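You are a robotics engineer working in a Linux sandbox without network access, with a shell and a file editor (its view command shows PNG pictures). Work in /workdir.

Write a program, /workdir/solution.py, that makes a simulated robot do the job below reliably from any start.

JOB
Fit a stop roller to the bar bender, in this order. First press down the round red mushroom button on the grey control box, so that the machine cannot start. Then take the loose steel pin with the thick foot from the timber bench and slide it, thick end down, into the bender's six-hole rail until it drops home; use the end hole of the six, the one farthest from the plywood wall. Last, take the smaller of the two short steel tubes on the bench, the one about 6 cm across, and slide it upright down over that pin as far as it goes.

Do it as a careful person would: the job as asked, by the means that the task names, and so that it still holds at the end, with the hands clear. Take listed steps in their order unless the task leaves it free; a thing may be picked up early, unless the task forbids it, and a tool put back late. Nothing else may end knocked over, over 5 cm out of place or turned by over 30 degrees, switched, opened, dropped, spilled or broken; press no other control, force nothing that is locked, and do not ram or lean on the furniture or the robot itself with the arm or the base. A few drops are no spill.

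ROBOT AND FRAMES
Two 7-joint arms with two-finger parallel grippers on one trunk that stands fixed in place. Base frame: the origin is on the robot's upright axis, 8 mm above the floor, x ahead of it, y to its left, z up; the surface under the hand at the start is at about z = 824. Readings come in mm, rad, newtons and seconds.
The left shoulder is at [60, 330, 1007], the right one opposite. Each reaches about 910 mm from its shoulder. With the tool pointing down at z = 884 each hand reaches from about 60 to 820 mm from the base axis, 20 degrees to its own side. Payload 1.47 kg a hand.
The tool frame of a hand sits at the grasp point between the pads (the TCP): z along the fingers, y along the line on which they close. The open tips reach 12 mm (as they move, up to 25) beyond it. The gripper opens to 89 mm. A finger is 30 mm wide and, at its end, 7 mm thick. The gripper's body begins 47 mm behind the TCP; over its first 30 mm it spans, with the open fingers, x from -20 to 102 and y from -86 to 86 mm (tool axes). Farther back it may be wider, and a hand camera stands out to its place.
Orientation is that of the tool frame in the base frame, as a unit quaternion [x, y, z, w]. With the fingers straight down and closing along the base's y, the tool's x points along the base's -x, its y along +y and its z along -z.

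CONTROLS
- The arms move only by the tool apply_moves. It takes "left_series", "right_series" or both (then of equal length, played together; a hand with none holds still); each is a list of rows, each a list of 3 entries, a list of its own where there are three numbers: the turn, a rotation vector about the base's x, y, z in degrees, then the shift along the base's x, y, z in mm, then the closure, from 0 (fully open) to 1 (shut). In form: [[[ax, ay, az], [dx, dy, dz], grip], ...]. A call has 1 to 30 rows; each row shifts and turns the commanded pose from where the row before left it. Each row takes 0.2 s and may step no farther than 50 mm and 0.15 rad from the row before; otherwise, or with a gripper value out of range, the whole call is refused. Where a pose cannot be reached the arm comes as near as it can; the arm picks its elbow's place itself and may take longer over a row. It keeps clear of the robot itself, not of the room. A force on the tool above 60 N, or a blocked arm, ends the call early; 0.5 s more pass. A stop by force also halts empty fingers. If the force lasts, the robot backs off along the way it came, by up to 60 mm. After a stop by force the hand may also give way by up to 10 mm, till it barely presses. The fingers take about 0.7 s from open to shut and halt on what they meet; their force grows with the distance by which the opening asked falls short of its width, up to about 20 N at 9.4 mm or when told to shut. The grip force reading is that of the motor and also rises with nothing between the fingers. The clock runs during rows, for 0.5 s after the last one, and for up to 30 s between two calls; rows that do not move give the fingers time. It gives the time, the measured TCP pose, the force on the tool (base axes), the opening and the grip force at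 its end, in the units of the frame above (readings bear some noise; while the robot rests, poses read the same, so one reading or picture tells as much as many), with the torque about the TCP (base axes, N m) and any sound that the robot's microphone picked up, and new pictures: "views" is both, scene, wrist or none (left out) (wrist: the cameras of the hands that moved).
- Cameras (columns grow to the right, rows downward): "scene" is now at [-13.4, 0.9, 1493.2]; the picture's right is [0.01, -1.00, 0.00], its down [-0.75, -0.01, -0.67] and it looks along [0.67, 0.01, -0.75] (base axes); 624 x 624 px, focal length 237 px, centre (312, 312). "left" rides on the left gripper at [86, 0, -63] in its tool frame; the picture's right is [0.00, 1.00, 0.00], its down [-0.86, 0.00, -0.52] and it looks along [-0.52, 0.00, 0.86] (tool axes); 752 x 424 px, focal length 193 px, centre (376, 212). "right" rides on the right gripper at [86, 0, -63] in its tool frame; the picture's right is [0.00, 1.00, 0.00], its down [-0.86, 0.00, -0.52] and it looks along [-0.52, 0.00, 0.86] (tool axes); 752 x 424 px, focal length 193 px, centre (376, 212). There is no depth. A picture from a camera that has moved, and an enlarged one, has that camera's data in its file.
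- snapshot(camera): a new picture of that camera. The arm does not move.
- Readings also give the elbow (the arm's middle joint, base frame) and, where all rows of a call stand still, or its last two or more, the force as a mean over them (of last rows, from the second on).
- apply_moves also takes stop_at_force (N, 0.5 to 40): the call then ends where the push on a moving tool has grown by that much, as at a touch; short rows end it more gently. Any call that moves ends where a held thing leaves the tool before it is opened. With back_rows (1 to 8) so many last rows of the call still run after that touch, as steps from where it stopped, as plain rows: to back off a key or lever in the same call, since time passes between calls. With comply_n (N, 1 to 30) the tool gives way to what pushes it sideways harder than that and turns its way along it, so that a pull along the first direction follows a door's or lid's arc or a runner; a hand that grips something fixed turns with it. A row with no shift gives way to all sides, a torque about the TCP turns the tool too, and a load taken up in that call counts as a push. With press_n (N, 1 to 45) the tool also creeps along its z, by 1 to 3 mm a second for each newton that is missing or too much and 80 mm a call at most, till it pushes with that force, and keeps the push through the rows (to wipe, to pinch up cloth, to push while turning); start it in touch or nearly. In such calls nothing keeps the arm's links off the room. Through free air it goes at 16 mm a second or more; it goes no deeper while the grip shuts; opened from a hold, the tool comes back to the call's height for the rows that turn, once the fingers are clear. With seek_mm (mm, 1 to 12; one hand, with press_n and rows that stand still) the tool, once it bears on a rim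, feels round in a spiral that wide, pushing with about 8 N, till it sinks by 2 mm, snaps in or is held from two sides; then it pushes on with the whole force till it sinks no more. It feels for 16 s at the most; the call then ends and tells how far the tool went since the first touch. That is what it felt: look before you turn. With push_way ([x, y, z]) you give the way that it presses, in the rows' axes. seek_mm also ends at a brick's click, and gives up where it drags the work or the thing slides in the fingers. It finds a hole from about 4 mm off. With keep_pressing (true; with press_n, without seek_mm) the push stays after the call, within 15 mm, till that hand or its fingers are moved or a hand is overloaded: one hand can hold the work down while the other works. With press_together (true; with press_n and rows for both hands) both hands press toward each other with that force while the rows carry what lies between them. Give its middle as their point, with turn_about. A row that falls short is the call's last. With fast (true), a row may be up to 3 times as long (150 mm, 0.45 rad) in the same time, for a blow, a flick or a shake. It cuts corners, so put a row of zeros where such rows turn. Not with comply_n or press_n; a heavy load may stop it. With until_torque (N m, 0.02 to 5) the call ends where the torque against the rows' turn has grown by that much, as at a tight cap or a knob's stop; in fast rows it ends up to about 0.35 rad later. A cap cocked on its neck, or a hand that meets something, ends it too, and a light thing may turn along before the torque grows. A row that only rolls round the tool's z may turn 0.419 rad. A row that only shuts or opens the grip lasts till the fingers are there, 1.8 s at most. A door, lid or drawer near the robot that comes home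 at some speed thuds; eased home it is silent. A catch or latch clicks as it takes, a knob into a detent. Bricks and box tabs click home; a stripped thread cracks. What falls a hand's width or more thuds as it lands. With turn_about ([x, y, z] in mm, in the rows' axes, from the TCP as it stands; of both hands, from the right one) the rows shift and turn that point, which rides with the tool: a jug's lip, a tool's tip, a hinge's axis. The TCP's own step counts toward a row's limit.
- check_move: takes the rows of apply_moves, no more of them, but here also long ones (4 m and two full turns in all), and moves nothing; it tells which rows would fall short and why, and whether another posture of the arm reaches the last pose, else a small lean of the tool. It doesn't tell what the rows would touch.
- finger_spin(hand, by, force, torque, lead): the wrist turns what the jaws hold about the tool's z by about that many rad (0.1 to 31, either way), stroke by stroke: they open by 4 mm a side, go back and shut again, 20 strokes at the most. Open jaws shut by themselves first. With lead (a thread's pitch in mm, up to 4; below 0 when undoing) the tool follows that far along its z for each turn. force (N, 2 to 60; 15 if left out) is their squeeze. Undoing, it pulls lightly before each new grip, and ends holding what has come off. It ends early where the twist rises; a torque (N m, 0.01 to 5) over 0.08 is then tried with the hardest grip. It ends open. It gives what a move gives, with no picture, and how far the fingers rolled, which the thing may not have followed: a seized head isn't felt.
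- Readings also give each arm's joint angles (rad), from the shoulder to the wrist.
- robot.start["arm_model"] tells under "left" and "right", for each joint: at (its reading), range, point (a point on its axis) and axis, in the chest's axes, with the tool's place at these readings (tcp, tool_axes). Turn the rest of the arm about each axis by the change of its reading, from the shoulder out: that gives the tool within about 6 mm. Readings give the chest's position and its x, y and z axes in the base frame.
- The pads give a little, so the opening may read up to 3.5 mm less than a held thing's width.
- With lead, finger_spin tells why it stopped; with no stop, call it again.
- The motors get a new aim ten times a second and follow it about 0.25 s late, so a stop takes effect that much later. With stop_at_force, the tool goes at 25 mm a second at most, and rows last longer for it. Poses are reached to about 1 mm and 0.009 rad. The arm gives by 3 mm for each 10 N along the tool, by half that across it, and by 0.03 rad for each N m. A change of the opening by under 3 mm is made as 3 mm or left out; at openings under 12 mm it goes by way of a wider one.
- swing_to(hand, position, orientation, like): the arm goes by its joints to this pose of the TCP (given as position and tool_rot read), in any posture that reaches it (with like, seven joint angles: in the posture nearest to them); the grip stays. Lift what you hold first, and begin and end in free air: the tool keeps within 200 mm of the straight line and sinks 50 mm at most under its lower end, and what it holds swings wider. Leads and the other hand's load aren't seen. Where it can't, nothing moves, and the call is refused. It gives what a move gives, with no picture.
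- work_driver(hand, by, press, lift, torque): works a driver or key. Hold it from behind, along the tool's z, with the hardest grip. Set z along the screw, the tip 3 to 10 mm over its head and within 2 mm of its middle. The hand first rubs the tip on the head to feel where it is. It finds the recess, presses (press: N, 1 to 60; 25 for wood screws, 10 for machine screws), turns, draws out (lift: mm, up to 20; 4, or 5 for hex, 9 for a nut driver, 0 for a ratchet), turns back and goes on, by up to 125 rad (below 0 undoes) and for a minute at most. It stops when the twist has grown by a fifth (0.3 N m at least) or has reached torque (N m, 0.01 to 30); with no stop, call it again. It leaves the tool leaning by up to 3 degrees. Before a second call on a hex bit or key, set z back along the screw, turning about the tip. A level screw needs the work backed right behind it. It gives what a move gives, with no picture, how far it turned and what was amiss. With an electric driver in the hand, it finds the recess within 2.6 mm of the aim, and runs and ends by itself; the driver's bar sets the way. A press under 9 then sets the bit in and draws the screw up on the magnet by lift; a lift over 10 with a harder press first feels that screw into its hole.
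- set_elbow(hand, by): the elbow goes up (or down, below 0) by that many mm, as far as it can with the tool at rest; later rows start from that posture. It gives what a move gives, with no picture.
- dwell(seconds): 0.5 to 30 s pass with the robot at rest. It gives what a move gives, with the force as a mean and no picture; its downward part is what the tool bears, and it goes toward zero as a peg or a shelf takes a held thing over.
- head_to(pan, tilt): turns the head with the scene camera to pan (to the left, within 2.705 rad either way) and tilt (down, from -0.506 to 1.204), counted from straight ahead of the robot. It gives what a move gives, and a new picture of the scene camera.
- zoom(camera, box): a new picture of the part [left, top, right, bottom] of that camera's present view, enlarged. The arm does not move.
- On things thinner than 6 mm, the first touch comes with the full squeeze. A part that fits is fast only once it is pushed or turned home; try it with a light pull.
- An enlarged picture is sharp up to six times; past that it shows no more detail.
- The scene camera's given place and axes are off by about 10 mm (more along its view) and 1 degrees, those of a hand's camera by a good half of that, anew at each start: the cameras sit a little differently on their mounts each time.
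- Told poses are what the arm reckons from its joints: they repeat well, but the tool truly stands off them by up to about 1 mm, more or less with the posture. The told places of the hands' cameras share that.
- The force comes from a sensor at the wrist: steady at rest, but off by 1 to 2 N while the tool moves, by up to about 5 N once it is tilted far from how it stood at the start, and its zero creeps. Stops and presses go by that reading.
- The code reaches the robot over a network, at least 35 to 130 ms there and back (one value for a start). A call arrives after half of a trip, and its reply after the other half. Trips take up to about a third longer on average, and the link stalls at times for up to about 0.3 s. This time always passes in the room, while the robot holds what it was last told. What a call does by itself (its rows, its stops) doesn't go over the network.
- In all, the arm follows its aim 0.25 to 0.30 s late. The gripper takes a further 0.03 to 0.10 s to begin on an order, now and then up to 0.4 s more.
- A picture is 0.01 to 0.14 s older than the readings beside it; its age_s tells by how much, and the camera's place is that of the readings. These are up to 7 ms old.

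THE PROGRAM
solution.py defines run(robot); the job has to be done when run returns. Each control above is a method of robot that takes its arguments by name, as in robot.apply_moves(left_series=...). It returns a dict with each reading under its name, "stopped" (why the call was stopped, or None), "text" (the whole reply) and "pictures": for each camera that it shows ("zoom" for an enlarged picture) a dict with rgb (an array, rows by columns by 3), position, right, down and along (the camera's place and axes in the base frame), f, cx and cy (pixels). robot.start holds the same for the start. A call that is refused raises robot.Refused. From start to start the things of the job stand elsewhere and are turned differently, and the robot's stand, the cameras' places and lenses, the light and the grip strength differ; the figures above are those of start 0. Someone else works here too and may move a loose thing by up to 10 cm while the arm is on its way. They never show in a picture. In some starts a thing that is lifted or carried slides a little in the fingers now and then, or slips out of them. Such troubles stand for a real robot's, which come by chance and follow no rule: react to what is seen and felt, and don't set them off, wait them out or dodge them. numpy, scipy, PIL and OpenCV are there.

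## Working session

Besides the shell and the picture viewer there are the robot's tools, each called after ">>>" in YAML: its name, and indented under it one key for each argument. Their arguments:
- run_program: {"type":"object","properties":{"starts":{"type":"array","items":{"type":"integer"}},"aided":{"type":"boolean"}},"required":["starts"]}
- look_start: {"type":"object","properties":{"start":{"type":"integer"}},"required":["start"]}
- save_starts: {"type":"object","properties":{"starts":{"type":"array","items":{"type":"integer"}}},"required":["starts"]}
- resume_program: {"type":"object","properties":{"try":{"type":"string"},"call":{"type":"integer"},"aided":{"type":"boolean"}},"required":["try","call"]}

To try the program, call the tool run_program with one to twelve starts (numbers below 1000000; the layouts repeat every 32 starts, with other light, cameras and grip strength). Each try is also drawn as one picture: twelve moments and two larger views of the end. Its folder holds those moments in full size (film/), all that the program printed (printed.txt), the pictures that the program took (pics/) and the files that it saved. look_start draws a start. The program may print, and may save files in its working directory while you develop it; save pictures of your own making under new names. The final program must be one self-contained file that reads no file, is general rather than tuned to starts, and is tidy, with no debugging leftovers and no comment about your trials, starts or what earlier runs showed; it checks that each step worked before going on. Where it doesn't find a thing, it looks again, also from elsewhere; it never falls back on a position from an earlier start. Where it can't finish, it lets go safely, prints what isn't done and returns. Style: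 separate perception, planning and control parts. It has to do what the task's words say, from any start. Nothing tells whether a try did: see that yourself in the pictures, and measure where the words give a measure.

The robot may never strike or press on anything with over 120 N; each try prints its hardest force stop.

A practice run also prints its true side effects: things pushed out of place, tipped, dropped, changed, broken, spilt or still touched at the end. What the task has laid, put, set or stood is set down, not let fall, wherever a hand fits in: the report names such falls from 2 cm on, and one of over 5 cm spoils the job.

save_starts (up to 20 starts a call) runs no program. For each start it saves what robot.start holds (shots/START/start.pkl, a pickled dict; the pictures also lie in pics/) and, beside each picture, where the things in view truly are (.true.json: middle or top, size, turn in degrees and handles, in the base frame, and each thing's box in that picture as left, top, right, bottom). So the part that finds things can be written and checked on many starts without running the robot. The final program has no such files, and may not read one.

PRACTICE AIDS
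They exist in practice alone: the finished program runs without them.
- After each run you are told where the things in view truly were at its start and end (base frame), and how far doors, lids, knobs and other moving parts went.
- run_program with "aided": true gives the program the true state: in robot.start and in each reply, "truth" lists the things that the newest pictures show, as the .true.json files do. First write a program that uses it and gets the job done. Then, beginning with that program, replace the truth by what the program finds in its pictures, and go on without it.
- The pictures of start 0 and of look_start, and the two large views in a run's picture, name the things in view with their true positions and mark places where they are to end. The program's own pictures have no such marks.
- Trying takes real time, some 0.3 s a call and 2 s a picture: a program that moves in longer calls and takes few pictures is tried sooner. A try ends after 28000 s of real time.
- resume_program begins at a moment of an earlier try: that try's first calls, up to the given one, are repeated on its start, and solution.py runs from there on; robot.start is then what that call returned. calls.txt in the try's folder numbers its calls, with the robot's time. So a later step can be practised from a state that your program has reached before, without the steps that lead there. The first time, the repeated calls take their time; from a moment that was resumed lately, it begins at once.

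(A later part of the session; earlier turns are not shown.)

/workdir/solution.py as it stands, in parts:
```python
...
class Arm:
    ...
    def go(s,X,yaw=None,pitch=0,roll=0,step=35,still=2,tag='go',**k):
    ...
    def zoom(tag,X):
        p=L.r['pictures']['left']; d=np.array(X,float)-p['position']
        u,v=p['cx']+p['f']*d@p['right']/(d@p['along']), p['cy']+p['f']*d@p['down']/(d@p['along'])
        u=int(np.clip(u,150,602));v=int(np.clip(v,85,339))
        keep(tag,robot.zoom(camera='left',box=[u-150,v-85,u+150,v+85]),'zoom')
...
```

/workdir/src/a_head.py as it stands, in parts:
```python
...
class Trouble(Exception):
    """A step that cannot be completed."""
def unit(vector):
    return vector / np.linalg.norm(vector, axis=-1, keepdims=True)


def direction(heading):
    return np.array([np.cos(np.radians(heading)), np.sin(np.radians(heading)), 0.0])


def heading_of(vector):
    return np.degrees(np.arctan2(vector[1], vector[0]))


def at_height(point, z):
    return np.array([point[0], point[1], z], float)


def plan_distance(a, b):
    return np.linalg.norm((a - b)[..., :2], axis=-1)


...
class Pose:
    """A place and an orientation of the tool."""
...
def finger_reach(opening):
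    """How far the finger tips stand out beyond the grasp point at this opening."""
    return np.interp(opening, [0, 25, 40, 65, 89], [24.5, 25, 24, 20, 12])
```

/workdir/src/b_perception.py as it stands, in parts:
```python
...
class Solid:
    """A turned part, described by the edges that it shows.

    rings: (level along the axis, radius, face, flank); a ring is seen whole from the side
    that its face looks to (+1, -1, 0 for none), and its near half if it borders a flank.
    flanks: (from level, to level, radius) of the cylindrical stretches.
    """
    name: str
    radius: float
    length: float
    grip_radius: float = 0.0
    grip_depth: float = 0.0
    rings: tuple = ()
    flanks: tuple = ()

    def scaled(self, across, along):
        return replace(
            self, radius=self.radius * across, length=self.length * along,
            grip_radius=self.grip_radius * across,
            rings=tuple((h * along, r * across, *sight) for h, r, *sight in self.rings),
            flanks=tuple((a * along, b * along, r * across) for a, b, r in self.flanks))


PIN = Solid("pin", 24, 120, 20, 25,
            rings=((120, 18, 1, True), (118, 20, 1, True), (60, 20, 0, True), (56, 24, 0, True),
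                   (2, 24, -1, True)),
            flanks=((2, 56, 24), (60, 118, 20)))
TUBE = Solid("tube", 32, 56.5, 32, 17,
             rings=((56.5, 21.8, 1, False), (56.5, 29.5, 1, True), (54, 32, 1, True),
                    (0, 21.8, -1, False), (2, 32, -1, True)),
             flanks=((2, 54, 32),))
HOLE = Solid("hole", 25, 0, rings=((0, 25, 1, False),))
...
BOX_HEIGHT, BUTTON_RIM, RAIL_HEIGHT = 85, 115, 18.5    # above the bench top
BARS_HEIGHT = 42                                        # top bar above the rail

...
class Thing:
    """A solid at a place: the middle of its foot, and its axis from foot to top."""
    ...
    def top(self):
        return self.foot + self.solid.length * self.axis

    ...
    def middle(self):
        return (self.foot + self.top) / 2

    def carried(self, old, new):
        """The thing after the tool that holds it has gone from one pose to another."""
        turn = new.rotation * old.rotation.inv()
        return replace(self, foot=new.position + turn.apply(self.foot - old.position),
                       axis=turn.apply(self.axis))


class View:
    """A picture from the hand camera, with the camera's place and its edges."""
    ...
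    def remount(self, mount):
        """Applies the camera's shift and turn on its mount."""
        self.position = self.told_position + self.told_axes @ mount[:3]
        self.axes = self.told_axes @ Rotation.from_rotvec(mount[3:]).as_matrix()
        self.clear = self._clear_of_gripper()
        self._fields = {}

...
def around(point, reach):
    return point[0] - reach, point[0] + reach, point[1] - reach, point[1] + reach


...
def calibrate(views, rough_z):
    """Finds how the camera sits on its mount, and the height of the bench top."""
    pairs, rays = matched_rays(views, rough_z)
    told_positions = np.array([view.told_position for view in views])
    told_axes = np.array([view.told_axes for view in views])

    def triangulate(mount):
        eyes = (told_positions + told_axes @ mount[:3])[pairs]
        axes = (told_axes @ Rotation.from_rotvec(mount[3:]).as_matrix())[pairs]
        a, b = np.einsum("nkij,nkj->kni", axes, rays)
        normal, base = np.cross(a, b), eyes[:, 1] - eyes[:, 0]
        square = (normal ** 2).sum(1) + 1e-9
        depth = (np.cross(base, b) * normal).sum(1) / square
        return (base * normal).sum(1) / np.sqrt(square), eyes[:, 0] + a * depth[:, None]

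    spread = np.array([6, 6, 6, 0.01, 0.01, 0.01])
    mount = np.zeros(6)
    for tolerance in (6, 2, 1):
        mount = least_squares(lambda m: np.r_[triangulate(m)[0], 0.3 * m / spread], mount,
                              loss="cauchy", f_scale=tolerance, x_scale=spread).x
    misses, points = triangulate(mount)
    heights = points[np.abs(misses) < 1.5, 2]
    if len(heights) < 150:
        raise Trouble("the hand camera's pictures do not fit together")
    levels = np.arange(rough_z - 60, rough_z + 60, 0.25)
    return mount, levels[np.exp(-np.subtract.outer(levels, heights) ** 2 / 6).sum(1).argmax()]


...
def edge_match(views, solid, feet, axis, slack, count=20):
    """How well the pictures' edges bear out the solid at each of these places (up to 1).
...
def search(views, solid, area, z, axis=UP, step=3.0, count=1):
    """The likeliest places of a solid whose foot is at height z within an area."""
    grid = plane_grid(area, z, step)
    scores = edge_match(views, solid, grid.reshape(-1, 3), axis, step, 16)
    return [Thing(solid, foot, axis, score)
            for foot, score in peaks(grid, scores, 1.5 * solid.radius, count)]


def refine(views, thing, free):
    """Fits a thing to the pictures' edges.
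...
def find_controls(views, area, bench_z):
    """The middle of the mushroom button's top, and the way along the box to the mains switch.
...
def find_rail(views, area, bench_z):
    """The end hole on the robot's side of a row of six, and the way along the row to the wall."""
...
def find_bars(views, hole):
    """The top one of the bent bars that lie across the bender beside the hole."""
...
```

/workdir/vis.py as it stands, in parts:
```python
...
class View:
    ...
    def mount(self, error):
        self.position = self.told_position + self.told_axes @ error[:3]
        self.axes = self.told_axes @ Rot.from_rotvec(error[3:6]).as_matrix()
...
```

```bash
cd /workdir; python3 - <<'E'
s=open('src/b_perception.py').read()
s=s.replace('''             rings=((56.5, 21.8, 1, False), (56.5, 29.5, 1, True), (54, 32, 1, True),
                    (0, 21.8, -1, False), (2, 32, -1, True)),
             flanks=((2, 54, 32),))''','''             rings=((55.5, 21, 1, False), (56.5, 22, 1, False), (56.5, 30, 1, True),
                    (54.5, 32, 1, True), (1, 21, -1, False), (0, 22, -1, False),
                    (0, 30, -1, False), (2, 32, -1, True)),
             flanks=((2, 54.5, 32),))''')
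s+='''

def confirm(view, thing, reach=10):
    """The thing as a close view shows it near where it should be, or None if it is not there."""
    rough, = search([view], thing.solid, around(thing.foot, reach), thing.foot[2], thing.axis, 1.5)
    seen = refine([view], rough, "xy")
    return seen if seen.score > CLOSE_MATCH else None


def track_in_hand(view, thing):
    """A held thing after it may have slid or swung in the fingers."""
    across = np.cross(view.tool.rotation.apply([0, 1, 0]), thing.axis)
    feet = np.array([thing.foot + a * across + b * thing.axis
                     for a in np.arange(-12, 13, 1.5) for b in np.arange(-33, 13, 1.5)])
    scores = edge_match([view], thing.solid, feet, thing.axis, 1.5, 40)
    slid = refine([view], replace(thing, foot=feet[scores.argmax()]), "xyz")
    swung = refine([view], slid, "xyzab")
    swing = np.degrees(np.arccos(min(swung.axis @ thing.axis, 1)))
    seen = swung if swing > 1.5 and swung.score > slid.score + 0.02 else slid
    return seen if seen.score > CLOSE_MATCH else thing
'''
s=s.replace("BARS_HEIGHT = 42 ","FAR_MATCH, CLOSE_MATCH = 0.30, 0.30                     # least edge match that counts as seen\nBARS_HEIGHT = 42 ")
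open('src/b_perception.py','w').write(s)
E
cat > src/c_planning.py <<'E'


# ------------------------------------------------------------------------------- planning

LONGEST_STRETCH = 640    # shoulder to wrist
USUAL_LEAN = 25          # the hand camera then looks nearly straight down
FINGER_ROOM = 12         # left on each side of a thing while the fingers pass it
HOVER = 50               # grasp point over a thing's top for a close look
HEADROOM = 175           # grasp point over the bench on empty trips
CARRY_GAP = 17           # carried things pass this far over what they have to clear


def attitude(heading, lean):
    """Tool orientation with the camera's side towards heading and the tips leaning that way."""
    return Rotation.from_euler("ZYX", [heading, -lean, 180], degrees=True)


def tool_heading(pose):
    return heading_of(np.cross(UP, pose.rotation.apply([0, 1, 0])))


def shifted(pose, shift):
    return Pose(pose.position + shift, pose.rotation)


def wrist_state(shoulder, pose):
    """The stretch from shoulder to wrist, and the tool's heading as the wrist's roll has it."""
    fingers = pose.rotation.apply(UP)
    flange = pose.position - 247 * fingers - shoulder
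    along = flange @ fingers
    stretch = np.hypot(along, np.linalg.norm(flange - along * fingers) - 76)
    roll = (tool_heading(pose) - heading_of(flange) + 180) % 360 - 180
    return stretch, roll, heading_of(flange) + roll


def within_reach(shoulder, pose):
    stretch, roll, _ = wrist_state(shoulder, pose)
    return 230 < stretch < LONGEST_STRETCH and abs(roll) < 160


def path_poses(shoulder, start, goal, step):
    """Poses that ease from start to goal, turning the way that the wrist allows."""
    spin = np.radians(wrist_state(shoulder, goal)[2] - wrist_state(shoulder, start)[2]) * UP
    tilt = ((Rotation.from_rotvec(spin) * start.rotation).inv() * goal.rotation).as_rotvec()
    shift = goal.position - start.position
    steps = max(np.linalg.norm(shift) / step, (abs(spin[2]) + np.linalg.norm(tilt)) / 0.145)
    even = np.linspace(0, 1, int(1.3 * steps) + 2)[1:]
    eased = even + 0.5 * (0.5 - 0.5 * np.cos(np.pi * even) - even)
    return [Pose(start.position + t * shift,
                 Rotation.from_rotvec(t * spin) * start.rotation * Rotation.from_rotvec(t * tilt))
            for t in eased]


@dataclass
class Block:
    """An obstacle: a rectangle in plan, grown by a radius, from the ground up to its top."""
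    centre: np.ndarray
    way: np.ndarray
    half_length: float
    half_width: float
    radius: float
    top: float

    def distance(self, points):
        offset = points - self.centre
        sides = np.stack([np.abs(offset @ self.way) - self.half_length,
                          np.abs(offset @ np.cross(UP, self.way)) - self.half_width])
        gaps = np.stack([np.linalg.norm(np.maximum(sides, 0), axis=0) - self.radius,
                         points[:, 2] - self.top])
        return (np.linalg.norm(np.maximum(gaps, 0), axis=0) + np.minimum(gaps.max(0), 0)).min()


def block_of(thing):
    solid = thing.solid
    if abs(thing.axis[2]) > 0.7:
        return Block(thing.middle, direction(0), 0, 0, solid.radius, thing.top[2])
    return Block(thing.middle, unit(at_height(thing.axis, 0)), solid.length / 2, 0, solid.radius,
                 thing.middle[2] + solid.radius)


@dataclass
class Site:
    """The fixed parts of the workplace, as they were seen."""
    bench_z: float
    button: np.ndarray
    box_way: np.ndarray
    hole: np.ndarray
    rail_way: np.ndarray
    bars: Thing

    @property
    def to_bench(self):
        return np.cross(self.rail_way, UP)

    @property
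    def fitting_heading(self):
        """The hand's heading at the hole: its fingers then open along the bent bars."""
        away = np.cross(self.bars.axis, UP)
        return heading_of(away * np.sign(away @ (self.hole - self.bars.foot)))

    def obstacles(self):
        front = np.cross(UP, self.box_way)
        knobs = self.button + 90 * self.box_way
        return [Block(knobs + 25 * front, self.box_way, 136, 76, 0, self.bench_z + BOX_HEIGHT),
                Block(knobs, self.box_way, 90, 0, 25, self.button[2]),
                Block(knobs + 65 * front, self.box_way, 90, 0, 13, self.bench_z + BOX_HEIGHT + 15),
                block_of(self.bars)]


def clearance(points, obstacles):
    return min(block.distance(points) for block in obstacles)


def hand_points(pose, opening):
    """Points on the outside of the fingers, the gripper's body and the camera."""
    half, tip = opening / 2, finger_reach(opening)
    section = [(half, tip), (half + 8, tip), (half + 11, -10), (half + 17, -28), (half + 28, -40),
               (min(half + 45, 86), -58), (0, -47), (25, -47), (50, -47)]
    points = [(x, y, z) for x in (-16, 0, 16) for y, z in section]
    points += [(x, y, -77) for x in (-40, 40) for y in (0, 30, 60)]
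    points += [(x, y, -47) for x in (45, 75, 105) for y in (0, 25)]
    return pose.position + pose.rotation.apply(np.vstack([points, np.multiply(points, (1, -1, 1))]))


def passing_opening(solid):
    return min(2 * (solid.grip_radius + FINGER_ROOM), 88)


def plan_grasp(shoulder, site, thing, obstacles):
    """The reachable grasp on a standing thing that best keeps clear of its neighbours."""
    place = thing.top - thing.solid.grip_depth * UP
    options = []
    for turn, lean in itertools.product(range(-180, 180, 15), (10, 18, USUAL_LEAN, 30, 36)):
        pose = Pose(place, attitude(site.fitting_heading + turn, lean))
        above = Pose(at_height(place, site.bench_z + HEADROOM), pose.rotation)
        if within_reach(shoulder, pose) and within_reach(shoulder, above):
            room = clearance(hand_points(pose, passing_opening(thing.solid)), obstacles)
            strain = max(wrist_state(shoulder, above)[0] - 590, 0)
            cost = 0.06 * abs(turn) + 0.3 * abs(lean - USUAL_LEAN) + 0.15 * strain - min(room, 20)
            options.append((cost + 100 * (room < 3), pose))
    if not options:
        raise Trouble(f"the {thing.solid.name} is out of reach")
    return min(options, key=lambda option: option[0])[1]


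def pose_to_stand(tool, thing, foot, heading):
    """The tool pose at which a held thing stands upright with its foot at a place."""
    upright = Rotation.align_vectors(UP, thing.axis)[0]
    spin = heading - tool_heading(Pose(tool.position, upright * tool.rotation))
    turn = Rotation.from_euler("z", spin, degrees=True) * upright
    return Pose(foot + turn.apply(tool.position - thing.foot), turn * tool.rotation)


def plan_crossing(shoulder, site, tool, thing, obstacles):
    """Where a carried thing leaves the bench for the rail: low, near the hole, by a clear way."""
    rim = thing.solid.radius * np.array([direction(a) for a in range(0, 360, 30)])

    def room_between(start, goal):
        return clearance(np.vstack(
            [np.vstack([hand_points(pose, 2 * thing.solid.grip_radius),
                        thing.carried(tool, pose).foot + rim])
             for pose in path_poses(shoulder, start, goal, 15)]), obstacles)

    options = []
    for rise, out, along in itertools.product((0, 45, 105), (215, 270), range(-90, 121, 30)):
        z = site.hole[2] + CARRY_GAP + rise
        lifted = shifted(tool, (z - thing.foot[2]) * UP)
        foot = at_height(site.hole + out * site.to_bench + along * site.rail_way, z)
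        edge = pose_to_stand(tool, thing, foot, site.fitting_heading)
        end = shifted(edge, 0.7 * (at_height(site.hole, z) - foot))
        wanted = min(room_between(lifted, lifted) - 1, 25)
        lack = max(wanted - min(room_between(lifted, edge), room_between(edge, end)), 0)
        length = plan_distance(foot, thing.foot) + 2 * plan_distance(foot, site.hole)
        options.append((length + 4 * rise + 60 * lack, lifted, edge))
    return min(options, key=lambda option: option[0])[1:]


def plan_press(shoulder, button):
    """The pose at which the shut fingers' lowest edge just meets the button."""
    heading = heading_of(button - shoulder)
    for lean in (0, 10, 20, 30):
        rotation = attitude(heading, lean)
        contact = [-13 if lean else 0, 0, finger_reach(0)]
        pose = Pose(button - rotation.apply(contact), rotation)
        if wrist_state(shoulder, shifted(pose, 60 * UP))[0] < LONGEST_STRETCH - 20:
            return pose
    raise Trouble("the button is out of reach")


def plan_look(shoulder, eye, heading):
    """A reachable pose with the hand camera at or near eye, looking down."""
    for retreat, turn in itertools.product(range(0, 400, 20), (0, -30, 30)):
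        rotation = attitude(heading + turn, USUAL_LEAN)
        place = eye + retreat * unit(at_height(shoulder + (420, -200, 0) - eye, 0) + 1e-6)
        pose = Pose(place - rotation.apply([86, 0, -63]), rotation)
        if within_reach(shoulder, pose):
            return pose
    raise Trouble("no place to look from")
E
cat > src/d_control.py <<'E'


# -------------------------------------------------------------------------------- control

class Slipped(Exception):
    """The held thing has left the fingers."""


class Arm:
    """One arm: its readings, its commanded pose and its hand camera."""

    def __init__(self, robot, side):
        self.robot, self.side, self.reading = robot, side, robot.start
        self.shoulder = np.add(robot.start["chest position"],
                               robot.start["arm_model"][side]["point"][0])
        self.aim = self.pose
        self.closure = 0.0
        self.mount = np.zeros(6)

    @property
    def pose(self):
        return Pose(np.array(self.reading[f"{self.side}_position"], float),
                    Rotation.from_quat(self.reading[f"{self.side}_tool_rot"]))

    @property
    def opening(self):
        return self.reading[f"{self.side}_grip_width"]

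    @property
    def force(self):
        return np.array(self.reading[f"{self.side}_ft_force"], float)

    def _play(self, poses, **options):
        """Sends the tool through poses, one row each; tells whether it got to the end."""
        for first in range(0, len(poses), 30):
            rows = []
            for pose in poses[first:first + 30]:
                turn = (pose.rotation * self.aim.rotation.inv()).as_rotvec(degrees=True)
                rows.append([turn.tolist(), (pose.position - self.aim.position).tolist(),
                             self.closure])
                self.aim = pose
            self.reading = self.robot.apply_moves(**{f"{self.side}_series": rows}, **options)
            stopped = self.reading["stopped"]
            if stopped or "press_n" in options or "out of reach" in self.reading["text"]:
                self.aim = self.pose
            if stopped and "left the tool" in stopped:
                raise Slipped
            if stopped:
                return False
        return True

    def move(self, *goals, step=45, rest=0):
        """Moves through free air by way of the goals, then rests for some rows."""
        poses = [self.aim]
        for goal in goals:
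            poses += path_poses(self.shoulder, poses[-1], goal, step)
        if not self._play(poses[1:] + poses[-1:] * rest):
            raise Trouble(f"the {self.side} arm was held up: {self.reading['stopped']}")

    def settle(self, goal, step=20):
        """Moves to a goal and takes out what error the readings still show."""
        self.move(goal, step=step, rest=3)
        if (np.linalg.norm(self.pose.position - goal.position) > 0.5
                or (self.pose.rotation * goal.rotation.inv()).magnitude() > 0.004):
            self.aim = self.pose
            self.move(goal, step=step, rest=3)

    def feel_down(self, depth, force):
        """Goes straight down until the push has grown by force; tells whether it met anything."""
        count = min(int(depth / 2) + 1, 30)
        poses = [shifted(self.aim, -depth * (k + 1) / count * UP) for k in range(count)]
        return not self._play(poses, stop_at_force=force)

    def press_down(self, force, **options):
        self._play([self.aim] * 10, press_n=force, push_way=[0, 0, -1], **options)

    def set_fingers(self, opening):
        """The opening that the fingers go to with the next move."""
        self.closure = float(np.clip(1 - opening / 89, 0, 1))

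    def move_fingers(self, opening):
        self.set_fingers(opening)
        self._play([self.aim] * 3)

    def look(self):
        """The hand camera's whole view."""
        return self._view([0, 0, 752, 424])

    def look_at(self, point, radius):
        """An enlarged view of a ball of this radius round a point."""
        eye = self.pose.position + self.pose.rotation.apply([86, 0, -63])
        axes = np.array([[0, 1, 0], [-0.856, 0, -0.517], [-0.517, 0, 0.856]])
        local = axes @ self.pose.rotation.inv().apply(point - eye) - self.mount[:3]
        half = np.clip(193 * radius / local[2], 50, 212) * np.array([752 / 424, 1])
        centre = np.clip((376, 212) + 193 * local[:2] / local[2], half, (752, 424) - half)
        return self._view([int(round(edge)) for edge in np.r_[centre - half, centre + half]])

    def _view(self, box):
        picture = self.robot.zoom(camera=self.side, box=box)["pictures"]["zoom"]
        return View(picture, self.pose, self.opening, self.mount)


SURVEY = (((420, -60, 1130), -170, 5), ((400, 220, 1130), -150, 10), ((600, 400, 1110), -90, 28),
          ((560, 200, 1130), 0, 15), ((450, 20, 1130), 60, 10), ((540, -110, 1130), -70, 28))
SECOND_SURVEY = (((430, -220, 1110), -60, 28), ((640, 60, 1130), -30, 28),
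                 ((680, 330, 1110), 0, 28), ((450, 400, 1110), -110, 20), ((380, 40, 1130), -90, 15))
BENCH_AREA = (220, 850, -480, 330)
BOX_AREA = (450, 920, -600, 50)
BENDER_AREA = (330, 1050, 120, 600)
PARKING = {"left": ((400, 160, 1150), -45, 10), "right": ((330, -600, 1180), -40, 0)}


class Job:
    """The steps of the job, each checked before the next begins."""

    def __init__(self, robot):
        self.left, self.right = Arm(robot, "left"), Arm(robot, "right")
        self.site = None
        self.things = {}
        self.measured = set()
        self.held = None

    # -- looking round

    def park(self, arm):
        place, heading, lean = PARKING[arm.side]
        arm.move(Pose(np.array(place, float), attitude(heading, lean)))

    def views_from(self, poses):
        views = []
        for pose in poses:
            self.left.move(pose, rest=2)
            views.append(self.left.look())
        return views

    def tour(self, stations):
        return self.views_from(Pose(np.array(place, float), attitude(heading, lean))
                               for place, heading, lean in stations)

    def survey(self):
        """Looks the workplace over, and again from elsewhere if something is missing."""
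        self.park(self.right)
        views, missing = [], None
        for stations in (SURVEY, SECOND_SURVEY):
            views += self.tour(stations)
            try:
                return self.map_site(views)
            except Trouble as trouble:
                missing = trouble
        raise missing

    def map_site(self, views):
        self.left.mount, bench_z = calibrate(views, 824)
        for view in views:
            view.remount(self.left.mount)
        controls = find_controls(views, BOX_AREA, bench_z)
        rail = find_rail(views, BENDER_AREA, bench_z)
        if not controls or not rail:
            raise Trouble("the six-hole rail was not found" if controls
                          else "the mushroom button was not found")
        hole, rail_way = rail
        self.site = Site(bench_z, *controls, hole.foot, rail_way, find_bars(views, hole))
        for solid in (PIN, TUBE):
            best, = search(views, solid, BENCH_AREA, bench_z, step=4)
            self.things[solid.name] = best

    def relocate(self, name, near):
        """Finds a loose thing again: first round a place, then all over the bench."""
        solid, site = self.things[name].solid, self.site
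        self.rise()
        self.left.set_fingers(89)
        eye = at_height(near, site.bench_z + 300)
        views = self.views_from(
            plan_look(self.left.shoulder, eye + 70 * direction(side), site.fitting_heading)
            for side in (-45, 75, 195))
        best, = search(views, solid, around(near, 170), site.bench_z)
        if best.score < FAR_MATCH:
            views += self.tour(SECOND_SURVEY)
            best, = search(views, solid, BENCH_AREA, site.bench_z, step=4)
        if best.score < FAR_MATCH:
            raise Trouble(f"the {name} was not found")
        self.things[name] = best

    # -- getting about

    def rise(self):
        aim = self.left.aim
        lack = self.site.bench_z + HEADROOM - aim.position[2]
        if lack > 1:
            self.left.move(shifted(aim, lack * UP), step=30)

    def travel(self, goal):
        """Takes the empty left hand over everything on the bench to a goal."""
        self.rise()
        lack = max(self.site.bench_z + HEADROOM - goal.position[2], 0)
        self.left.move(shifted(goal, lack * UP), goal, rest=2)

    def obstacles(self, name):
        others = [block_of(thing) for other, thing in self.things.items() if other != name]
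        return self.site.obstacles() + others

    # -- the button

    def press_button(self):
        arm = self.right
        touch = plan_press(arm.shoulder, self.site.button)
        self.park(self.left)
        arm.set_fingers(0)
        arm.move(shifted(touch, 60 * UP), shifted(touch, 12 * UP), rest=2)
        try:
            self.push_till_latched(touch)
        finally:
            arm.move(shifted(touch, 60 * UP), step=20)
            self.park(arm)

    def push_till_latched(self, touch):
        """Pushes ever harder until a light touch finds that the button has stayed down."""
        arm = self.right
        if not arm.feel_down(28, 3):
            raise Trouble("the button was not felt where it was seen")
        gave_at_once = "click" in arm.reading["text"]
        released_z = arm.pose.position[2]
        for force in (12, 24, 40, 45):
            if force <= 40:
                arm.feel_down(12 + 0.8 * force, force)
            else:
                arm.press_down(force)
            arm.move(Pose(at_height(touch.position, released_z + 5), touch.rotation), rest=1)
            if arm.feel_down(20, 3) and (gave_at_once or released_z - arm.pose.position[2] > 5):
                return
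        raise Trouble("the button did not stay down")

    # -- taking and carrying

    def grasp(self, name):
        """Takes hold of a standing thing; tells whether it was still there to be taken."""
        arm, thing = self.left, self.things[name]
        grasp = plan_grasp(arm.shoulder, self.site, thing, self.obstacles(name))
        drop = HOVER + thing.solid.grip_depth
        arm.set_fingers(passing_opening(thing.solid))
        self.travel(shifted(grasp, drop * UP))
        above = arm.look_at(thing.top, 60)
        seen = confirm(above, thing)
        if not seen:
            return False
        arm.settle(shifted(grasp, seen.top - thing.top + drop * UP))
        if arm.feel_down(drop, 6):
            return False
        beside = arm.look_at(seen.top - 20 * UP, 62)
        if not confirm(beside, seen, 5):
            return False
        seen = refine([above, beside], seen, "xyz" if name in self.measured else "xyrl")
        self.things[name] = seen
        arm.move_fingers(0)
        if abs(arm.opening - 2 * seen.solid.grip_radius) > 5:
            arm.move_fingers(passing_opening(seen.solid))
            return False
        self.measured.add(name)
        self.held = seen, arm.pose
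        return True

    def held_thing(self):
        thing, tool = self.held
        return thing.carried(tool, self.left.pose)

    def check_grip(self):
        """Looks at the held thing and notes how it now sits in the fingers."""
        thing = self.held_thing()
        if self.left.opening < 1.5 * thing.solid.grip_radius:
            raise Slipped
        thing = track_in_hand(self.left.look_at(thing.top - 25 * thing.axis, 62), thing)
        self.held = thing, self.left.pose
        return thing

    def pose_over(self, point, gap):
        """The pose that holds the thing upright with its foot this far over a point."""
        thing, tool = self.held
        return pose_to_stand(tool, thing, point + gap * UP, self.site.fitting_heading)

    def carry(self, mouth):
        """Brings the held thing over the bench, then across to just above its seat's mouth."""
        arm, thing = self.left, self.held_thing()
        lifted, edge = plan_crossing(arm.shoulder, self.site, arm.pose, thing,
                                     self.obstacles(thing.solid.name))
        arm.move(lifted, step=15)
        arm.move(edge, step=30, rest=1)
        self.check_grip()
        over = self.pose_over(mouth, CARRY_GAP)
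        back = unit(at_height(edge.position - over.position, 0))
        arm.move(shifted(over, 90 * back), over, step=30, rest=1)

    def lower(self, mouth, travel):
        """Slides the held thing down from its seat's mouth until it rests at the bottom."""
        arm = self.left

        def to_go():
            return self.held_thing().foot[2] - (mouth[2] - travel)

        for _ in range(4):
            self.check_grip()
            arm.settle(self.pose_over(mouth, 8))
            arm.feel_down(to_go() + 12, 8)
            if to_go() > 5:
                arm.press_down(18, seek_mm=5)
            if to_go() < 5:
                return
            arm.move(shifted(arm.aim, (travel - to_go() + CARRY_GAP) * UP), step=8, rest=1)
        raise Trouble(f"the {self.held[0].solid.name} would not go down")

    def let_go(self):
        thing = self.things[self.held[0].solid.name] = self.held_thing()
        self.held = None
        self.left.move_fingers(passing_opening(thing.solid) - 4)
        self.left.move(shifted(self.left.aim, (HOVER + thing.solid.grip_depth) * UP), step=20, rest=2)

    # -- the two fits

    def measure(self, thing, free):
        """Measures a thing on the rail from two sides, with the hand turned as for fitting."""
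        rotation = attitude(self.site.fitting_heading, USUAL_LEAN)
        place = at_height(thing.top, self.site.hole[2] + 125)
        views = []
        for aside in (-60, 0):
            goal = Pose(place + rotation.apply([0, aside, 0]), rotation)
            if plan_distance(self.left.aim.position, place) > 80:
                self.travel(goal)
            else:
                self.left.move(goal, rest=2)
            views.append(self.left.look_at(thing.top, 55))
        return refine(views, thing, free)

    def bring(self, name, mouth, travel):
        """Fetches a thing and seats it, going after it again if it is moved or slips."""
        for _ in range(7):
            try:
                if self.things[name].score > FAR_MATCH and self.grasp(name):
                    self.carry(mouth)
                    self.lower(mouth, travel)
                    return self.let_go()
                near = self.things[name].middle
            except Slipped:
                print(f"The {name} slipped out of the fingers; looking for it.")
                near, self.held = self.left.pose.position, None
            self.relocate(name, near)
        raise Trouble(f"the {name} could not be brought to the rail")

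    def fit_pin(self):
        hole = self.measure(Thing(HOLE, self.site.hole, UP), "xyzr")
        if hole.score < CLOSE_MATCH:
            raise Trouble("the end hole was not seen from close by")
        self.site.hole = hole.foot
        self.bring("pin", hole.foot, 50)
        pin = self.things["pin"] = self.measure(replace(self.things["pin"], axis=UP), "xyz")
        depth = hole.foot[2] - pin.foot[2]
        if pin.score < CLOSE_MATCH or plan_distance(pin.foot, hole.foot) > 5 or depth < 44:
            raise Trouble("the pin does not sit at the bottom of the end hole")
        print(f"The pin stands {depth:.0f} mm deep in the end hole.")

    def fit_tube(self):
        pin = self.things["pin"]
        self.bring("tube", pin.top, 62)
        tube = self.measure(replace(self.things["tube"], axis=UP), "xyz")
        depth = pin.top[2] - tube.foot[2]
        if tube.score < CLOSE_MATCH or plan_distance(tube.foot, pin.foot) > 5 or depth < 55:
            raise Trouble("the tube does not sit all the way down on the pin")
        print(f"The tube sits {depth:.0f} mm down over the pin.")

    def withdraw(self):
        if self.site:
            self.rise()
        self.park(self.left)


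def run(robot):
    job = Job(robot)
    steps = [("look the workplace over", job.survey), ("press the stop button", job.press_button),
             ("fit the pin", job.fit_pin), ("fit the tube", job.fit_tube)]
    try:
        while steps:
            steps[0][1]()
            steps.pop(0)
    except (Trouble, robot.Refused) as trouble:
        print(f"Not done: {', '.join(name for name, _ in steps)} ({trouble}).")
    job.withdraw()
E
cat > devwrap.py <<'E'

# ---- development wrapper
import pickle, sys, time
np.set_printoptions(precision=1, suppress=True)
_log=open('log.txt','w'); _rec=[]; _T={}
def LOG(*a): print(*a,file=_log,flush=True)
def _fmt(x):
    if isinstance(x,Thing): return f"<{x.solid.name} foot{x.foot} top{x.top} ax{np.round(x.axis*100).astype(int)} D{2*x.solid.radius:.1f} s{x.score:.2f}>"
    if isinstance(x,Pose): return f"<pose {x.position} h{tool_heading(x):.0f} l{np.degrees(np.arcsin(x.rotation.apply([1,0,0])[2])):.0f}>"
    if isinstance(x,(list,tuple)): return ' '.join(_fmt(k) for k in x[:3])
    return str(x)
def _truth(): return ' '.join(f"{n.split()[-1]}{_T[n]['centre']}t{_T[n]['tilt']}" for n in ('spare stop pin','small roller bush') if n in _T)
def _wrap(f,name):
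    def g(*a,**k):
        r=f(*a,**k); LOG('  =',name,_fmt(r)); return r
    return g
for _n in 'calibrate find_controls find_rail confirm track_in_hand plan_grasp plan_crossing plan_press find_loose'.split():
    if _n in globals(): globals()[_n]=_wrap(globals()[_n],_n)
for _n in 'measure grasp carry lower let_go press_button relocate'.split(): setattr(Job,_n,_wrap(getattr(Job,_n),_n))
class _Proxy:
    def __init__(s,r): s.r=r; s.start=r.start; s.Refused=r.Refused; _rec.append(('start',{},r.start))
    def __getattr__(s,n):
        def call(**k):
            r=getattr(s.r,n)(**k); _rec.append((n,k,r))
            for t in r.get('truth') or []: _T[t['name']]=t
            if n=='zoom': LOG(len(_rec)-1,'zoom',_truth()); return r
            h='right' if 'right_series' in k else 'left'
            extra=[l[:170] for l in r['text'].split('\n') if not l.startswith(('left_','right_','chest','head','clock','truth')) and 'joints allow' not in l]
            extra=[l.replace('the force on the tool changed by as much as was asked; the commanded pose now lies on the row\'s line, as far along as the tool got','touch') for l in extra]
            LOG(len(_rec)-1,r['clock'],h[0],{a:b for a,b in k.items() if 'series' not in a} or '',r[h+'_position'],'F',r[h+'_ft_force'],'w',r[h+'_grip_width'],*extra)
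            return r
        return call
_run=run
def run(robot):
    try: _run(_Proxy(robot))
    finally: pickle.dump(_rec,open('rec.pkl','wb'))
E
cat > build.sh <<'E'
cat src/a_*.py src/b_*.py src/c_*.py src/d_*.py "$@" > solution.py; python3 -m py_compile solution.py
E
sh build.sh devwrap.py; df -h . | tail -1
```

```text
/dev/vda        252G  1.9G   80G   3% /
```

>>> run_program:
  starts: [0,14]
  aided: true

```text
start 0: the program ran to its end; ended at 170 s after 81 calls; force stops 0; side effects: none; picture: runs/006_start0/film.png
truly, at the start (base frame, mm): emergency stop middle [709.0, -284.0, 934.0], slid to 0.0 (shut 0.0, open 8.0); spare stop pin middle [473.0, -70.0, 883.0], turned -52.0 degrees; first pin rail hole top [491.0, 355.0, 792.0], turned 4.0 degrees; small roller bush middle [349.0, -87.0, 852.0], turned -23.0 degrees
truly, at the end (base frame, mm): emergency stop middle [709.0, -284.0, 926.0], slid to 8.0 (shut 0.0, open 8.0); spare stop pin middle [490.0, 356.0, 851.0], turned -51.0 degrees; first pin rail hole top [491.0, 355.0, 792.0], turned 4.0 degrees; small roller bush middle [491.0, 356.0, 878.0], turned -22.0 degrees
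truly, parts that move: emergency stop slides from 0 (shut) to 8 (open) mm: 0 at the start, 0 to 8 on the way, 8 at the end; mains isolator turns from 0 (shut) to 90 (open) degrees: 0 at the start, 0 to 0 on the way, 0 at the end; bend angle dial turns from 0 (shut) to 100 (open) degrees: 50 at the start, 50 to 50 on the way, 50 at the end; return key slides from 0 (shut) to 5 (open) mm: -0 at the start, -0 to -0 on the way, -0 at the end; large open stirrup leg turns from 0 (shut) to 50 (open) degrees: 0 at the start, 0 to 0 on the way, 0 at the end; large open stirrup leg turns from 0 (shut) to 50 (open) degrees: 0 at the start, 0 to 0 on the way, 0 at the end; rusty large open stirrup leg turns from 0 (shut) to 50 (open) degrees: 0 at the start, 0 to 0 on the way, 0 at the end; large open stirrup leg turns from 0 (shut) to 50 (open) degrees: -0 at the start, -0 to -0 on the way, -0 at the end
The pin stands 50 mm deep in the end hole.
The tube sits 62 mm down over the pin.

start 14: the program ran to its end; ended at 176 s after 81 calls; force stops 0; side effects: bush tipped; bush was dropped, not set down; picture: runs/006_start14/film.png
truly, at the start (base frame, mm): emergency stop middle [691.0, -315.0, 935.0], slid to 0.0 (shut 0.0, open 8.0); spare stop pin middle [508.0, 145.0, 885.0], turned -177.0 degrees; first pin rail hole top [533.0, 341.0, 793.0], turned -1.0 degrees; small roller bush middle [423.0, -207.0, 854.0], turned 29.0 degrees; return key middle [626.0, -313.0, 917.0], slid to -0.0 (shut 0.0, open 5.0)
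truly, at the end (base frame, mm): emergency stop middle [691.0, -315.0, 927.0], slid to 8.0 (shut 0.0, open 8.0); spare stop pin middle [533.0, 341.0, 853.0], turned -177.0 degrees; first pin rail hole top [533.0, 341.0, 793.0], turned -1.0 degrees; small roller bush middle [692.0, 123.0, 855.0], turned -52.0 degrees; large open stirrup leg middle [405.0, 522.0, 884.0], turned to 0.0 degrees (shut 0.0, open 50.0); thin straight rod middle [591.0, -704.0, 828.0], turned -1.0 degrees
truly, parts that move: emergency stop slides from 0 (shut) to 8 (open) mm: 0 at the start, 0 to 8 on the way, 8 at the end; return key slides from 0 (shut) to 5 (open) mm: -0 at the start, -0 to -0 on the way, -0 at the end; mains isolator turns from 0 (shut) to 90 (open) degrees: 0 at the start, 0 to 0 on the way, 0 at the end; bend angle dial turns from 0 (shut) to 100 (open) degrees: 50 at the start, 50 to 50 on the way, 50 at the end; large open stirrup leg turns from 0 (shut) to 50 (open) degrees: 0 at the start, 0 to 0 on the way, 0 at the end; large open stirrup leg turns from 0 (shut) to 50 (open) degrees: 0 at the start, 0 to 0 on the way, 0 at the end; rusty large open stirrup leg turns from 0 (shut) to 50 (open) degrees: 0 at the start, 0 to 0 on the way, 0 at the end; large open stirrup leg turns from 0 (shut) to 50 (open) degrees: -0 at the start, -0 to -0 on the way, -0 at the end
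The pin stands 51 mm deep in the end hole.
The tube slipped out of the fingers; looking for it.
Not done: fit the tube (the tube was not found).
```

```bash
cd /workdir; grep -v "zoom" runs/006_start0/log.txt | tail -n +8 | cut -c1-200; echo; tail -42 runs/006_start14/log.txt | head -34| cut -c1-200
```

```text
13 31.5 l  [540.1, -110.1, 1129.8] F [0.9, -0.2, 1.6] w 88.8
  = calibrate [-4.8  3.   2.   0.  -0.  -0. ] 824.0
  = find_controls [ 708.7 -281.1  945.5] [-0.1  1.   0. ]
  = find_rail <hole foot[491.  356.6 842.6] top[491.  356.6 842.6] ax[  0   0 100] D50.0 s0.71> [1.  0.1 0. ]
  = plan_press <pose [ 717.2 -280.4  971.9] h4 l10>
15 44.8 l  [399.7, 160.0, 1149.7] F [0.8, -0.6, 0.5] w 88.8
16 49.5 r  [717.5, -280.9, 984.0] F [0.0, 0.0, -0.3] w 0.0
17 52.1 r {'stop_at_force': 3} [717.7, -280.7, 971.3] F [0.0, 0.2, 0.5] w 0.0 stopped in row 10 (right hand): touch
18 54.7 r {'stop_at_force': 12} [717.0, -280.9, 963.3] F [0.2, 0.0, 0.7] w 0.0 heard: click stopped in row 10 (right hand): touch
19 55.8 r  [718.1, -280.4, 975.6] F [0.1, 0.5, -0.1] w 0.0
20 58.5 r {'stop_at_force': 3} [718.1, -280.2, 963.3] F [-0.3, 0.2, 0.3] w 0.0 stopped in row 10 (right hand): touch
21 60.2 r  [716.9, -280.5, 1030.8] F [0.1, 0.4, -0.4] w 0.0
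22 64.0 r  [329.0, -600.5, 1180.1] F [0.1, 0.2, 0.1] w 0.0
  = press_button None
23 67.3 l  [529.7, 403.0, 967.2] F [0.7, -0.7, 1.3] w 88.8
25 69.0 l  [490.5, 356.4, 968.0] F [0.8, -0.6, 1.0] w 88.8
  = measure <hole foot[490.1 356.  841.8] top[490.1 356.  841.8] ax[  0   0 100] D49.6 s0.54>
  = plan_grasp <pose [472. -68. 919.] h-40 l25>
27 70.4 l  [490.5, 356.6, 998.7] F [0.8, -0.7, 1.5] w 64.0
28 74.3 l  [471.8, -68.5, 993.6] F [0.9, -0.6, 0.9] w 64.0
  = confirm <pin foot[472.7 -68.8 824. ] top[472.7 -68.8 944. ] ax[  0   0 100] D48.0 s0.49>
30 76.1 l  [472.6, -68.6, 993.7] F [0.5, -0.5, 1.2] w 64.0
31 77.6 l  [472.6, -68.6, 993.7] F [0.6, -0.5, 1.1] w 64.0
32 84.3 l {'stop_at_force': 6} [472.7, -69.5, 919.1] F [0.6, -0.9, 1.0] w 64.0
  = confirm <pin foot[472.5 -69.2 824. ] top[472.5 -69.2 944. ] ax[  0   0 100] D48.0 s0.47>
34 86.4 l  [472.7, -69.4, 919.4] F [-0.2, 0.3, 1.6] w 40.0
  = grasp True
  = plan_crossing <pose [472.7 -69.4 954.2] h-40 l25> <pose [474.3 139.1 954.2] h-40 l25>
35 88.5 l  [473.1, -69.4, 952.0] F [1.8, 0.5, 1.1] w 39.6
36 91.4 l  [474.4, 138.6, 952.5] F [0.3, -2.5, 0.3] w 39.6
  = track_in_hand <pin foot[470.9 140.1 824.6] top[469.2 143.  944.4] ax[ -1   2 100] D47.9 s0.52>
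38 95.5 l  [495.7, 350.4, 986.7] F [0.3, -0.7, -13.0] w 39.6
  = carry None
  = track_in_hand <pin foot[490.7 354.6 860.7] top[490.8 354.7 980.5] ax[  0   0 100] D47.9 s0.40>
40 97.4 l  [495.0, 350.9, 976.8] F [0.4, -0.6, -12.9] w 39.6
41 98.9 l  [495.1, 352.2, 975.3] F [0.8, -0.6, -12.8] w 39.6
42 105.1 l {'stop_at_force': 8} [494.8, 351.6, 919.8] F [0.7, -0.1, -10.7] w 39.6 stopped in row 28 (left hand): touch
  = lower None
43 107.4 l  [494.8, 351.9, 918.5] F [0.6, -0.6, 0.9] w 59.6
44 109.4 l  [494.6, 351.8, 993.4] F [0.5, -0.6, 1.0] w 59.6
  = let_go None
45 110.9 l  [528.4, 403.9, 964.9] F [0.6, -0.9, 1.1] w 59.6
47 112.5 l  [489.5, 357.0, 964.9] F [0.9, -0.8, 1.2] w 59.6
  = measure <pin foot[489.9 356.2 791.8] top[489.9 356.2 911.5] ax[  0   0 100] D47.9 s0.38>
  = plan_grasp <pose [348.  -84.  863.5] h-40 l25>
49 114.0 l  [489.9, 357.2, 997.2] F [0.5, -0.8, 1.0] w 87.6
50 118.3 l  [347.7, -83.4, 928.8] F [0.5, -0.5, 1.3] w 87.6
  = confirm None
  = grasp False
52 119.9 l  [347.0, -83.0, 997.4] F [0.9, -0.8, 1.1] w 87.6
53 121.4 l  [358.4, -99.8, 1029.7] F [0.8, -0.6, 0.6] w 87.6
55 123.4 l  [326.8, 16.8, 1028.9] F [0.8, -0.7, 1.2] w 87.6
57 125.4 l  [240.5, -68.4, 1029.0] F [1.0, -0.4, 1.0] w 87.6
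  = relocate None
  = plan_grasp <pose [ 373.  -140.   863.5] h-40 l25>
59 128.8 l  [372.7, -139.7, 929.3] F [0.8, -0.7, 1.1] w 87.6
  = confirm <tube foot[ 374.2 -139.9  824. ] top[ 374.2 -139.9  880.5] ax[  0   0 100] D64.0 s0.64>
61 130.6 l  [373.7, -139.8, 929.5] F [0.6, -0.5, 1.3] w 87.6
62 132.1 l  [374.7, -139.7, 930.3] F [0.7, -0.7, 1.6] w 87.6
63 138.8 l {'stop_at_force': 6} [374.4, -139.5, 863.7] F [0.7, -0.8, 1.3] w 87.6
  = confirm <tube foot[ 374.4 -140.3  824. ] top[ 374.4 -140.3  880.5] ax[  0   0 100] D64.0 s0.57>
65 140.9 l  [373.9, -139.9, 864.2] F [1.4, -0.4, 1.4] w 64.0
  = grasp True
  = plan_crossing <pose [ 373.9 -139.9  899. ] h-40 l25> <pose [597.5  92.4 899. ] h-40 l25>
66 142.6 l  [373.1, -139.3, 899.6] F [0.5, -0.6, -6.7] w 64.0
67 146.2 l  [597.0, 92.8, 899.0] F [0.6, -0.8, -6.7] w 64.0
  = track_in_hand <tube foot[596.8  93.1 859. ] top[596.9  93.1 914.6] ax[  0   0 100] D64.8 s0.54>
69 150.2 l  [489.5, 355.9, 968.7] F [0.7, -0.9, -6.6] w 64.0
  = carry None
  = track_in_hand <tube foot[489.4 356.4 929. ] top[489.6 356.4 984.5] ax[  0   0 100] D64.8 s0.44>
71 152.1 l  [489.2, 355.6, 959.6] F [0.8, -0.8, -6.7] w 64.0
72 153.6 l  [489.8, 356.4, 959.3] F [0.7, -0.6, -6.7] w 64.0
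73 159.9 l {'stop_at_force': 8} [489.5, 356.4, 889.8] F [0.3, -0.1, -4.9] w 64.0 stopped in row 29 (left hand): touch
  = lower None
74 161.4 l  [490.5, 356.2, 889.7] F [0.5, -1.0, 1.3] w 84.0
75 163.5 l  [490.3, 355.8, 957.2] F [0.8, -0.7, 1.0] w 84.0
  = let_go None
76 165.0 l  [528.6, 402.4, 966.8] F [0.5, -0.5, 0.8] w 84.0
78 166.6 l  [490.4, 356.1, 966.7] F [0.6, -0.4, 1.1] w 84.0
  = measure <tube foot[490.  356.2 849.6] top[490.  356.2 905.2] ax[  0   0 100] D64.8 s0.51>
80 168.1 l  [490.4, 356.5, 999.5] F [0.7, -0.9, 1.1] w 84.0
81 170.4 l  [400.5, 159.8, 1149.5] F [0.6, -0.5, 0.4] w 84.0

  = lower None
48 114.3 l  [533.0, 341.7, 885.6] F [-0.8, -0.2, 0.3] w 59.6
49 116.4 l  [533.3, 342.5, 961.0] F [-1.1, -0.7, -0.1] w 59.6
  = let_go None
50 117.8 l  [576.7, 383.7, 966.3] F [-1.1, -0.6, 0.0] w 59.6
51 zoom pin[533.0, 341.0, 853.0]t0 bush[423.0, -207.0, 854.0]t0
52 119.4 l  [533.5, 342.1, 966.6] F [-0.6, -0.4, 0.4] w 59.6
53 zoom pin[533.0, 341.0, 853.0]t0 bush[423.0, -207.0, 854.0]t0
  = measure <pin foot[533.2 341.6 792. ] top[533.2 341.6 912.8] ax[  0   0 100] D47.8 s0.46>
  = plan_grasp <pose [ 420.  -208.   863.2] h-46 l25>
54 120.8 l  [532.7, 341.9, 997.6] F [-1.2, -0.6, -0.3] w 87.6
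55 125.7 l  [420.0, -207.6, 929.4] F [-1.1, 0.2, 0.2] w 87.6
56 zoom pin[533.0, 341.0, 853.0]t0 bush[423.0, -207.0, 854.0]t0
  = confirm <tube foot[ 422.2 -204.8  823.8] top[ 422.2 -204.8  880.2] ax[  0   0 100] D64.0 s0.42>
57 127.4 l  [422.0, -204.4, 929.4] F [-0.8, -0.2, 0.5] w 87.6
58 128.9 l  [422.3, -204.7, 930.2] F [-0.9, 0.1, 0.1] w 87.6
59 135.5 l {'stop_at_force': 6} [422.0, -204.5, 864.4] F [-1.2, -0.8, 0.5] w 87.6
60 zoom pin[533.0, 341.0, 853.0]t0 bush[423.0, -207.0, 854.0]t0
  = confirm <tube foot[ 422.7 -205.   823.8] top[ 422.7 -205.   880.2] ax[  0   0 100] D64.0 s0.42>
61 137.6 l  [421.7, -204.2, 864.6] F [-1.4, -0.1, 0.8] w 59.2
  = grasp True
  = plan_crossing <pose [ 421.7 -204.2  900.4] h-46 l25> <pose [616.4  72.5 900.4] h-46 l25>
62 139.2 l  [421.6, -204.4, 901.6] F [-0.9, -1.2, -2.5] w 59.2
63 143.3 l  [618.9, 72.5, 907.3] F [-1.8, -0.3, -0.3] w 10.3 stopped in row 16 (left hand): the held thing left the tool; the commanded pose is now the measured one
64 144.7 l  [618.4, 72.3, 998.5] F [-1.2, -0.5, -7.1] w 10.3
65 146.2 l  [632.2, 59.7, 1030.1] F [-1.1, -0.2, 0.5] w 88.9
66 zoom pin[533.0, 341.0, 853.0]t0 bush[692.0, 123.0, 855.0]t90
67 148.1 l  [600.6, 176.5, 1030.5] F [-0.7, -0.5, 0.2] w 88.9
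68 zoom pin[533.0, 341.0, 853.0]t0 bush[692.0, 123.0, 855.0]t90
69 150.0 l  [514.8, 90.4, 1029.9] F [-1.0, -0.4, 0.8] w 88.9
70 zoom pin[533.0, 341.0, 853.0]t0 bush[692.0, 123.0, 855.0]t90
71 154.0 l  [430.1, -220.8, 1110.0] F [-1.2, -0.4, 0.6] w 88.9
72 zoom pin[533.0, 341.0, 853.0]t0 bush[692.0, 123.0, 855.0]t90
73 157.3 l  [639.8, 59.3, 1129.2] F [-1.2, -0.3, 0.6] w 88.9
```

```bash
cd /workdir; cat > ed.py <<'E'
def sub(f,*pairs):
    f='src/'+{'a':'a_head','b':'b_perception','c':'c_planning','d':'d_control'}[f]+'.py' if len(f)==1 else f
    s=open(f).read()
    for a,b in zip(pairs[::2],pairs[1::2]):
        if isinstance(a,tuple):
            i=s.index(a[0]); j=s.index(a[1],i+1) if a[1] else len(s); s=s[:i]+b+s[j:]
        else:
            assert s.count(a)==1,(s.count(a),a); s=s.replace(a,b)
    open(f,'w').write(s)
E
python3 - <<'E'
from ed import sub
sub('b','''    return seen if seen.score > CLOSE_MATCH else thing
''','''    return seen if seen.score > CLOSE_MATCH else None
''','TUBE = Solid("tube", 32, 56.5, 32, 17,','TUBE = Solid("tube", 32, 56.5, 32, 19,')
sub('c',('def plan_crossing','def plan_press'),'''def plan_crossing(shoulder, site, tool, thing, obstacles):
    """The lifted pose, and the pose at the bench's edge that a low and clear way leads to."""
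    rim = thing.solid.radius * np.array([direction(a) for a in range(0, 360, 30)])

    def room_between(start, goal):
        return clearance(np.vstack(
            [np.vstack([hand_points(pose, 2 * thing.solid.grip_radius),
                        thing.carried(tool, pose).foot + rim])
             for pose in path_poses(shoulder, start, goal, 20)]), obstacles)

    options = []
    for rise, out, along in itertools.product((0, 62, 122), (215, 270), range(-90, 121, 30)):
        z = site.bench_z + CARRY_GAP + rise
        lifted = shifted(tool, (z - thing.foot[2]) * UP)
        foot = at_height(site.hole + out * site.to_bench + along * site.rail_way, z)
        edge = pose_to_stand(tool, thing, foot, site.fitting_heading)
        end = shifted(edge, 0.7 * (at_height(site.hole, z) - foot))
        wanted = min(room_between(lifted, lifted) - 1, 25)
        lack = max(wanted - min(room_between(lifted, edge), room_between(edge, end)), 0)
        length = plan_distance(foot, thing.foot) + 2 * plan_distance(foot, site.hole)
        options.append((length + 4 * rise + 60 * lack, lifted, edge))
    return min(options, key=lambda option: option[0])[1:]


''',"end = shifted(edge, 0.7 *","end = shifted(edge, 0.4 *")
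sub('d','''goal.position) > 0.5
''','''goal.position) > 0.9
''','magnitude() > 0.004','magnitude() > 0.005',
'count = min(int(depth / 2) + 1, 30)','count = int(depth / (2 if depth < 40 else 5)) + 1',
'''            self.things[solid.name] = best

    def relocate''','''            self.things[solid.name] = replace(refine(views, best, "xyrl"), score=best.score)

    def relocate''',
'''        self.things[name] = seen
        arm.move_fingers(0)''','''        self.things[name] = seen
        self.empty_force = arm.force
        arm.move_fingers(0)''',
'''        self.held = None

    # -- looking''','''        self.held = None
        self.empty_force = None

    # -- looking''',
('    def check_grip','    def pose_over'),'''    def grip_is_sound(self):
        """Notes how the thing now sits in the fingers; tells whether it hangs free and deep."""
        arm, thing = self.left, self.held_thing()
        if arm.opening < 1.5 * thing.solid.grip_radius:
            raise Slipped
        seen = track_in_hand(arm.look_at(thing.top - 25 * thing.axis, 62), thing)
        if not seen:
            return False
        self.held = seen, arm.pose
        slide = seen.solid.grip_depth - (seen.top - arm.pose.position) @ seen.axis
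        borne = (self.empty_force - arm.force)[2]
        return slide < 10 and seen.axis[2] > 0.995 and borne > 0.55 * seen.solid.weight

''',
('    def carry','    def lower'),'''    def carry(self, mouth):
        """Brings the held thing to just above its seat's mouth; gives up if the grip fails."""
        arm, thing = self.left, self.held_thing()
        lifted, edge = plan_crossing(arm.shoulder, self.site, arm.pose, thing,
                                     self.obstacles(thing.solid.name))
        arm.move(lifted, step=8, rest=1)
        if not self.grip_is_sound():
            return False
        step_up = max(self.site.hole[2] + CARRY_GAP - self.held_thing().foot[2], 0)
        arm.move(edge, step=30)
        if not self.grip_is_sound():
            return False
        arm.move(shifted(edge, step_up * UP), step=8, rest=1)
        if not self.grip_is_sound():
            return False
        over = self.pose_over(mouth, CARRY_GAP)
        back = unit(at_height(edge.position - over.position, 0))
        arm.move(shifted(over, 90 * back), over, step=35, rest=1)
        return True

    def set_down(self):
        """Stands the held thing on what lies under it, and lets go."""
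        arm, thing = self.left, self.held_thing()
        if thing.axis[2] < 0.999:
            arm.move(pose_to_stand(arm.pose, thing, thing.foot + UP, tool_heading(arm.pose)), step=8)
        arm.feel_down(max(thing.foot[2] - self.site.bench_z, 0) + 8, 4)
        self.let_go()

''',
'''            self.check_grip()
            arm.settle''','''            self.grip_is_sound()
            arm.settle''',
'''                    self.carry(mouth)
                    self.lower(mouth, travel)
                    return self.let_go()
''','''                    if self.carry(mouth):
                        self.lower(mouth, travel)
                        return self.let_go()
                    print(f"The {name} slid in the fingers; taking it afresh.")
                    self.set_down()
''')
sub('b','''    grip_depth: float = 0.0
''','''    grip_depth: float = 0.0
    weight: float = 0.0
''','20, 25,\n','20, 25, 14,\n','32, 19,\n','32, 19, 7.5,\n')
E
sh build.sh devwrap.py
```

```text
(no output)
```

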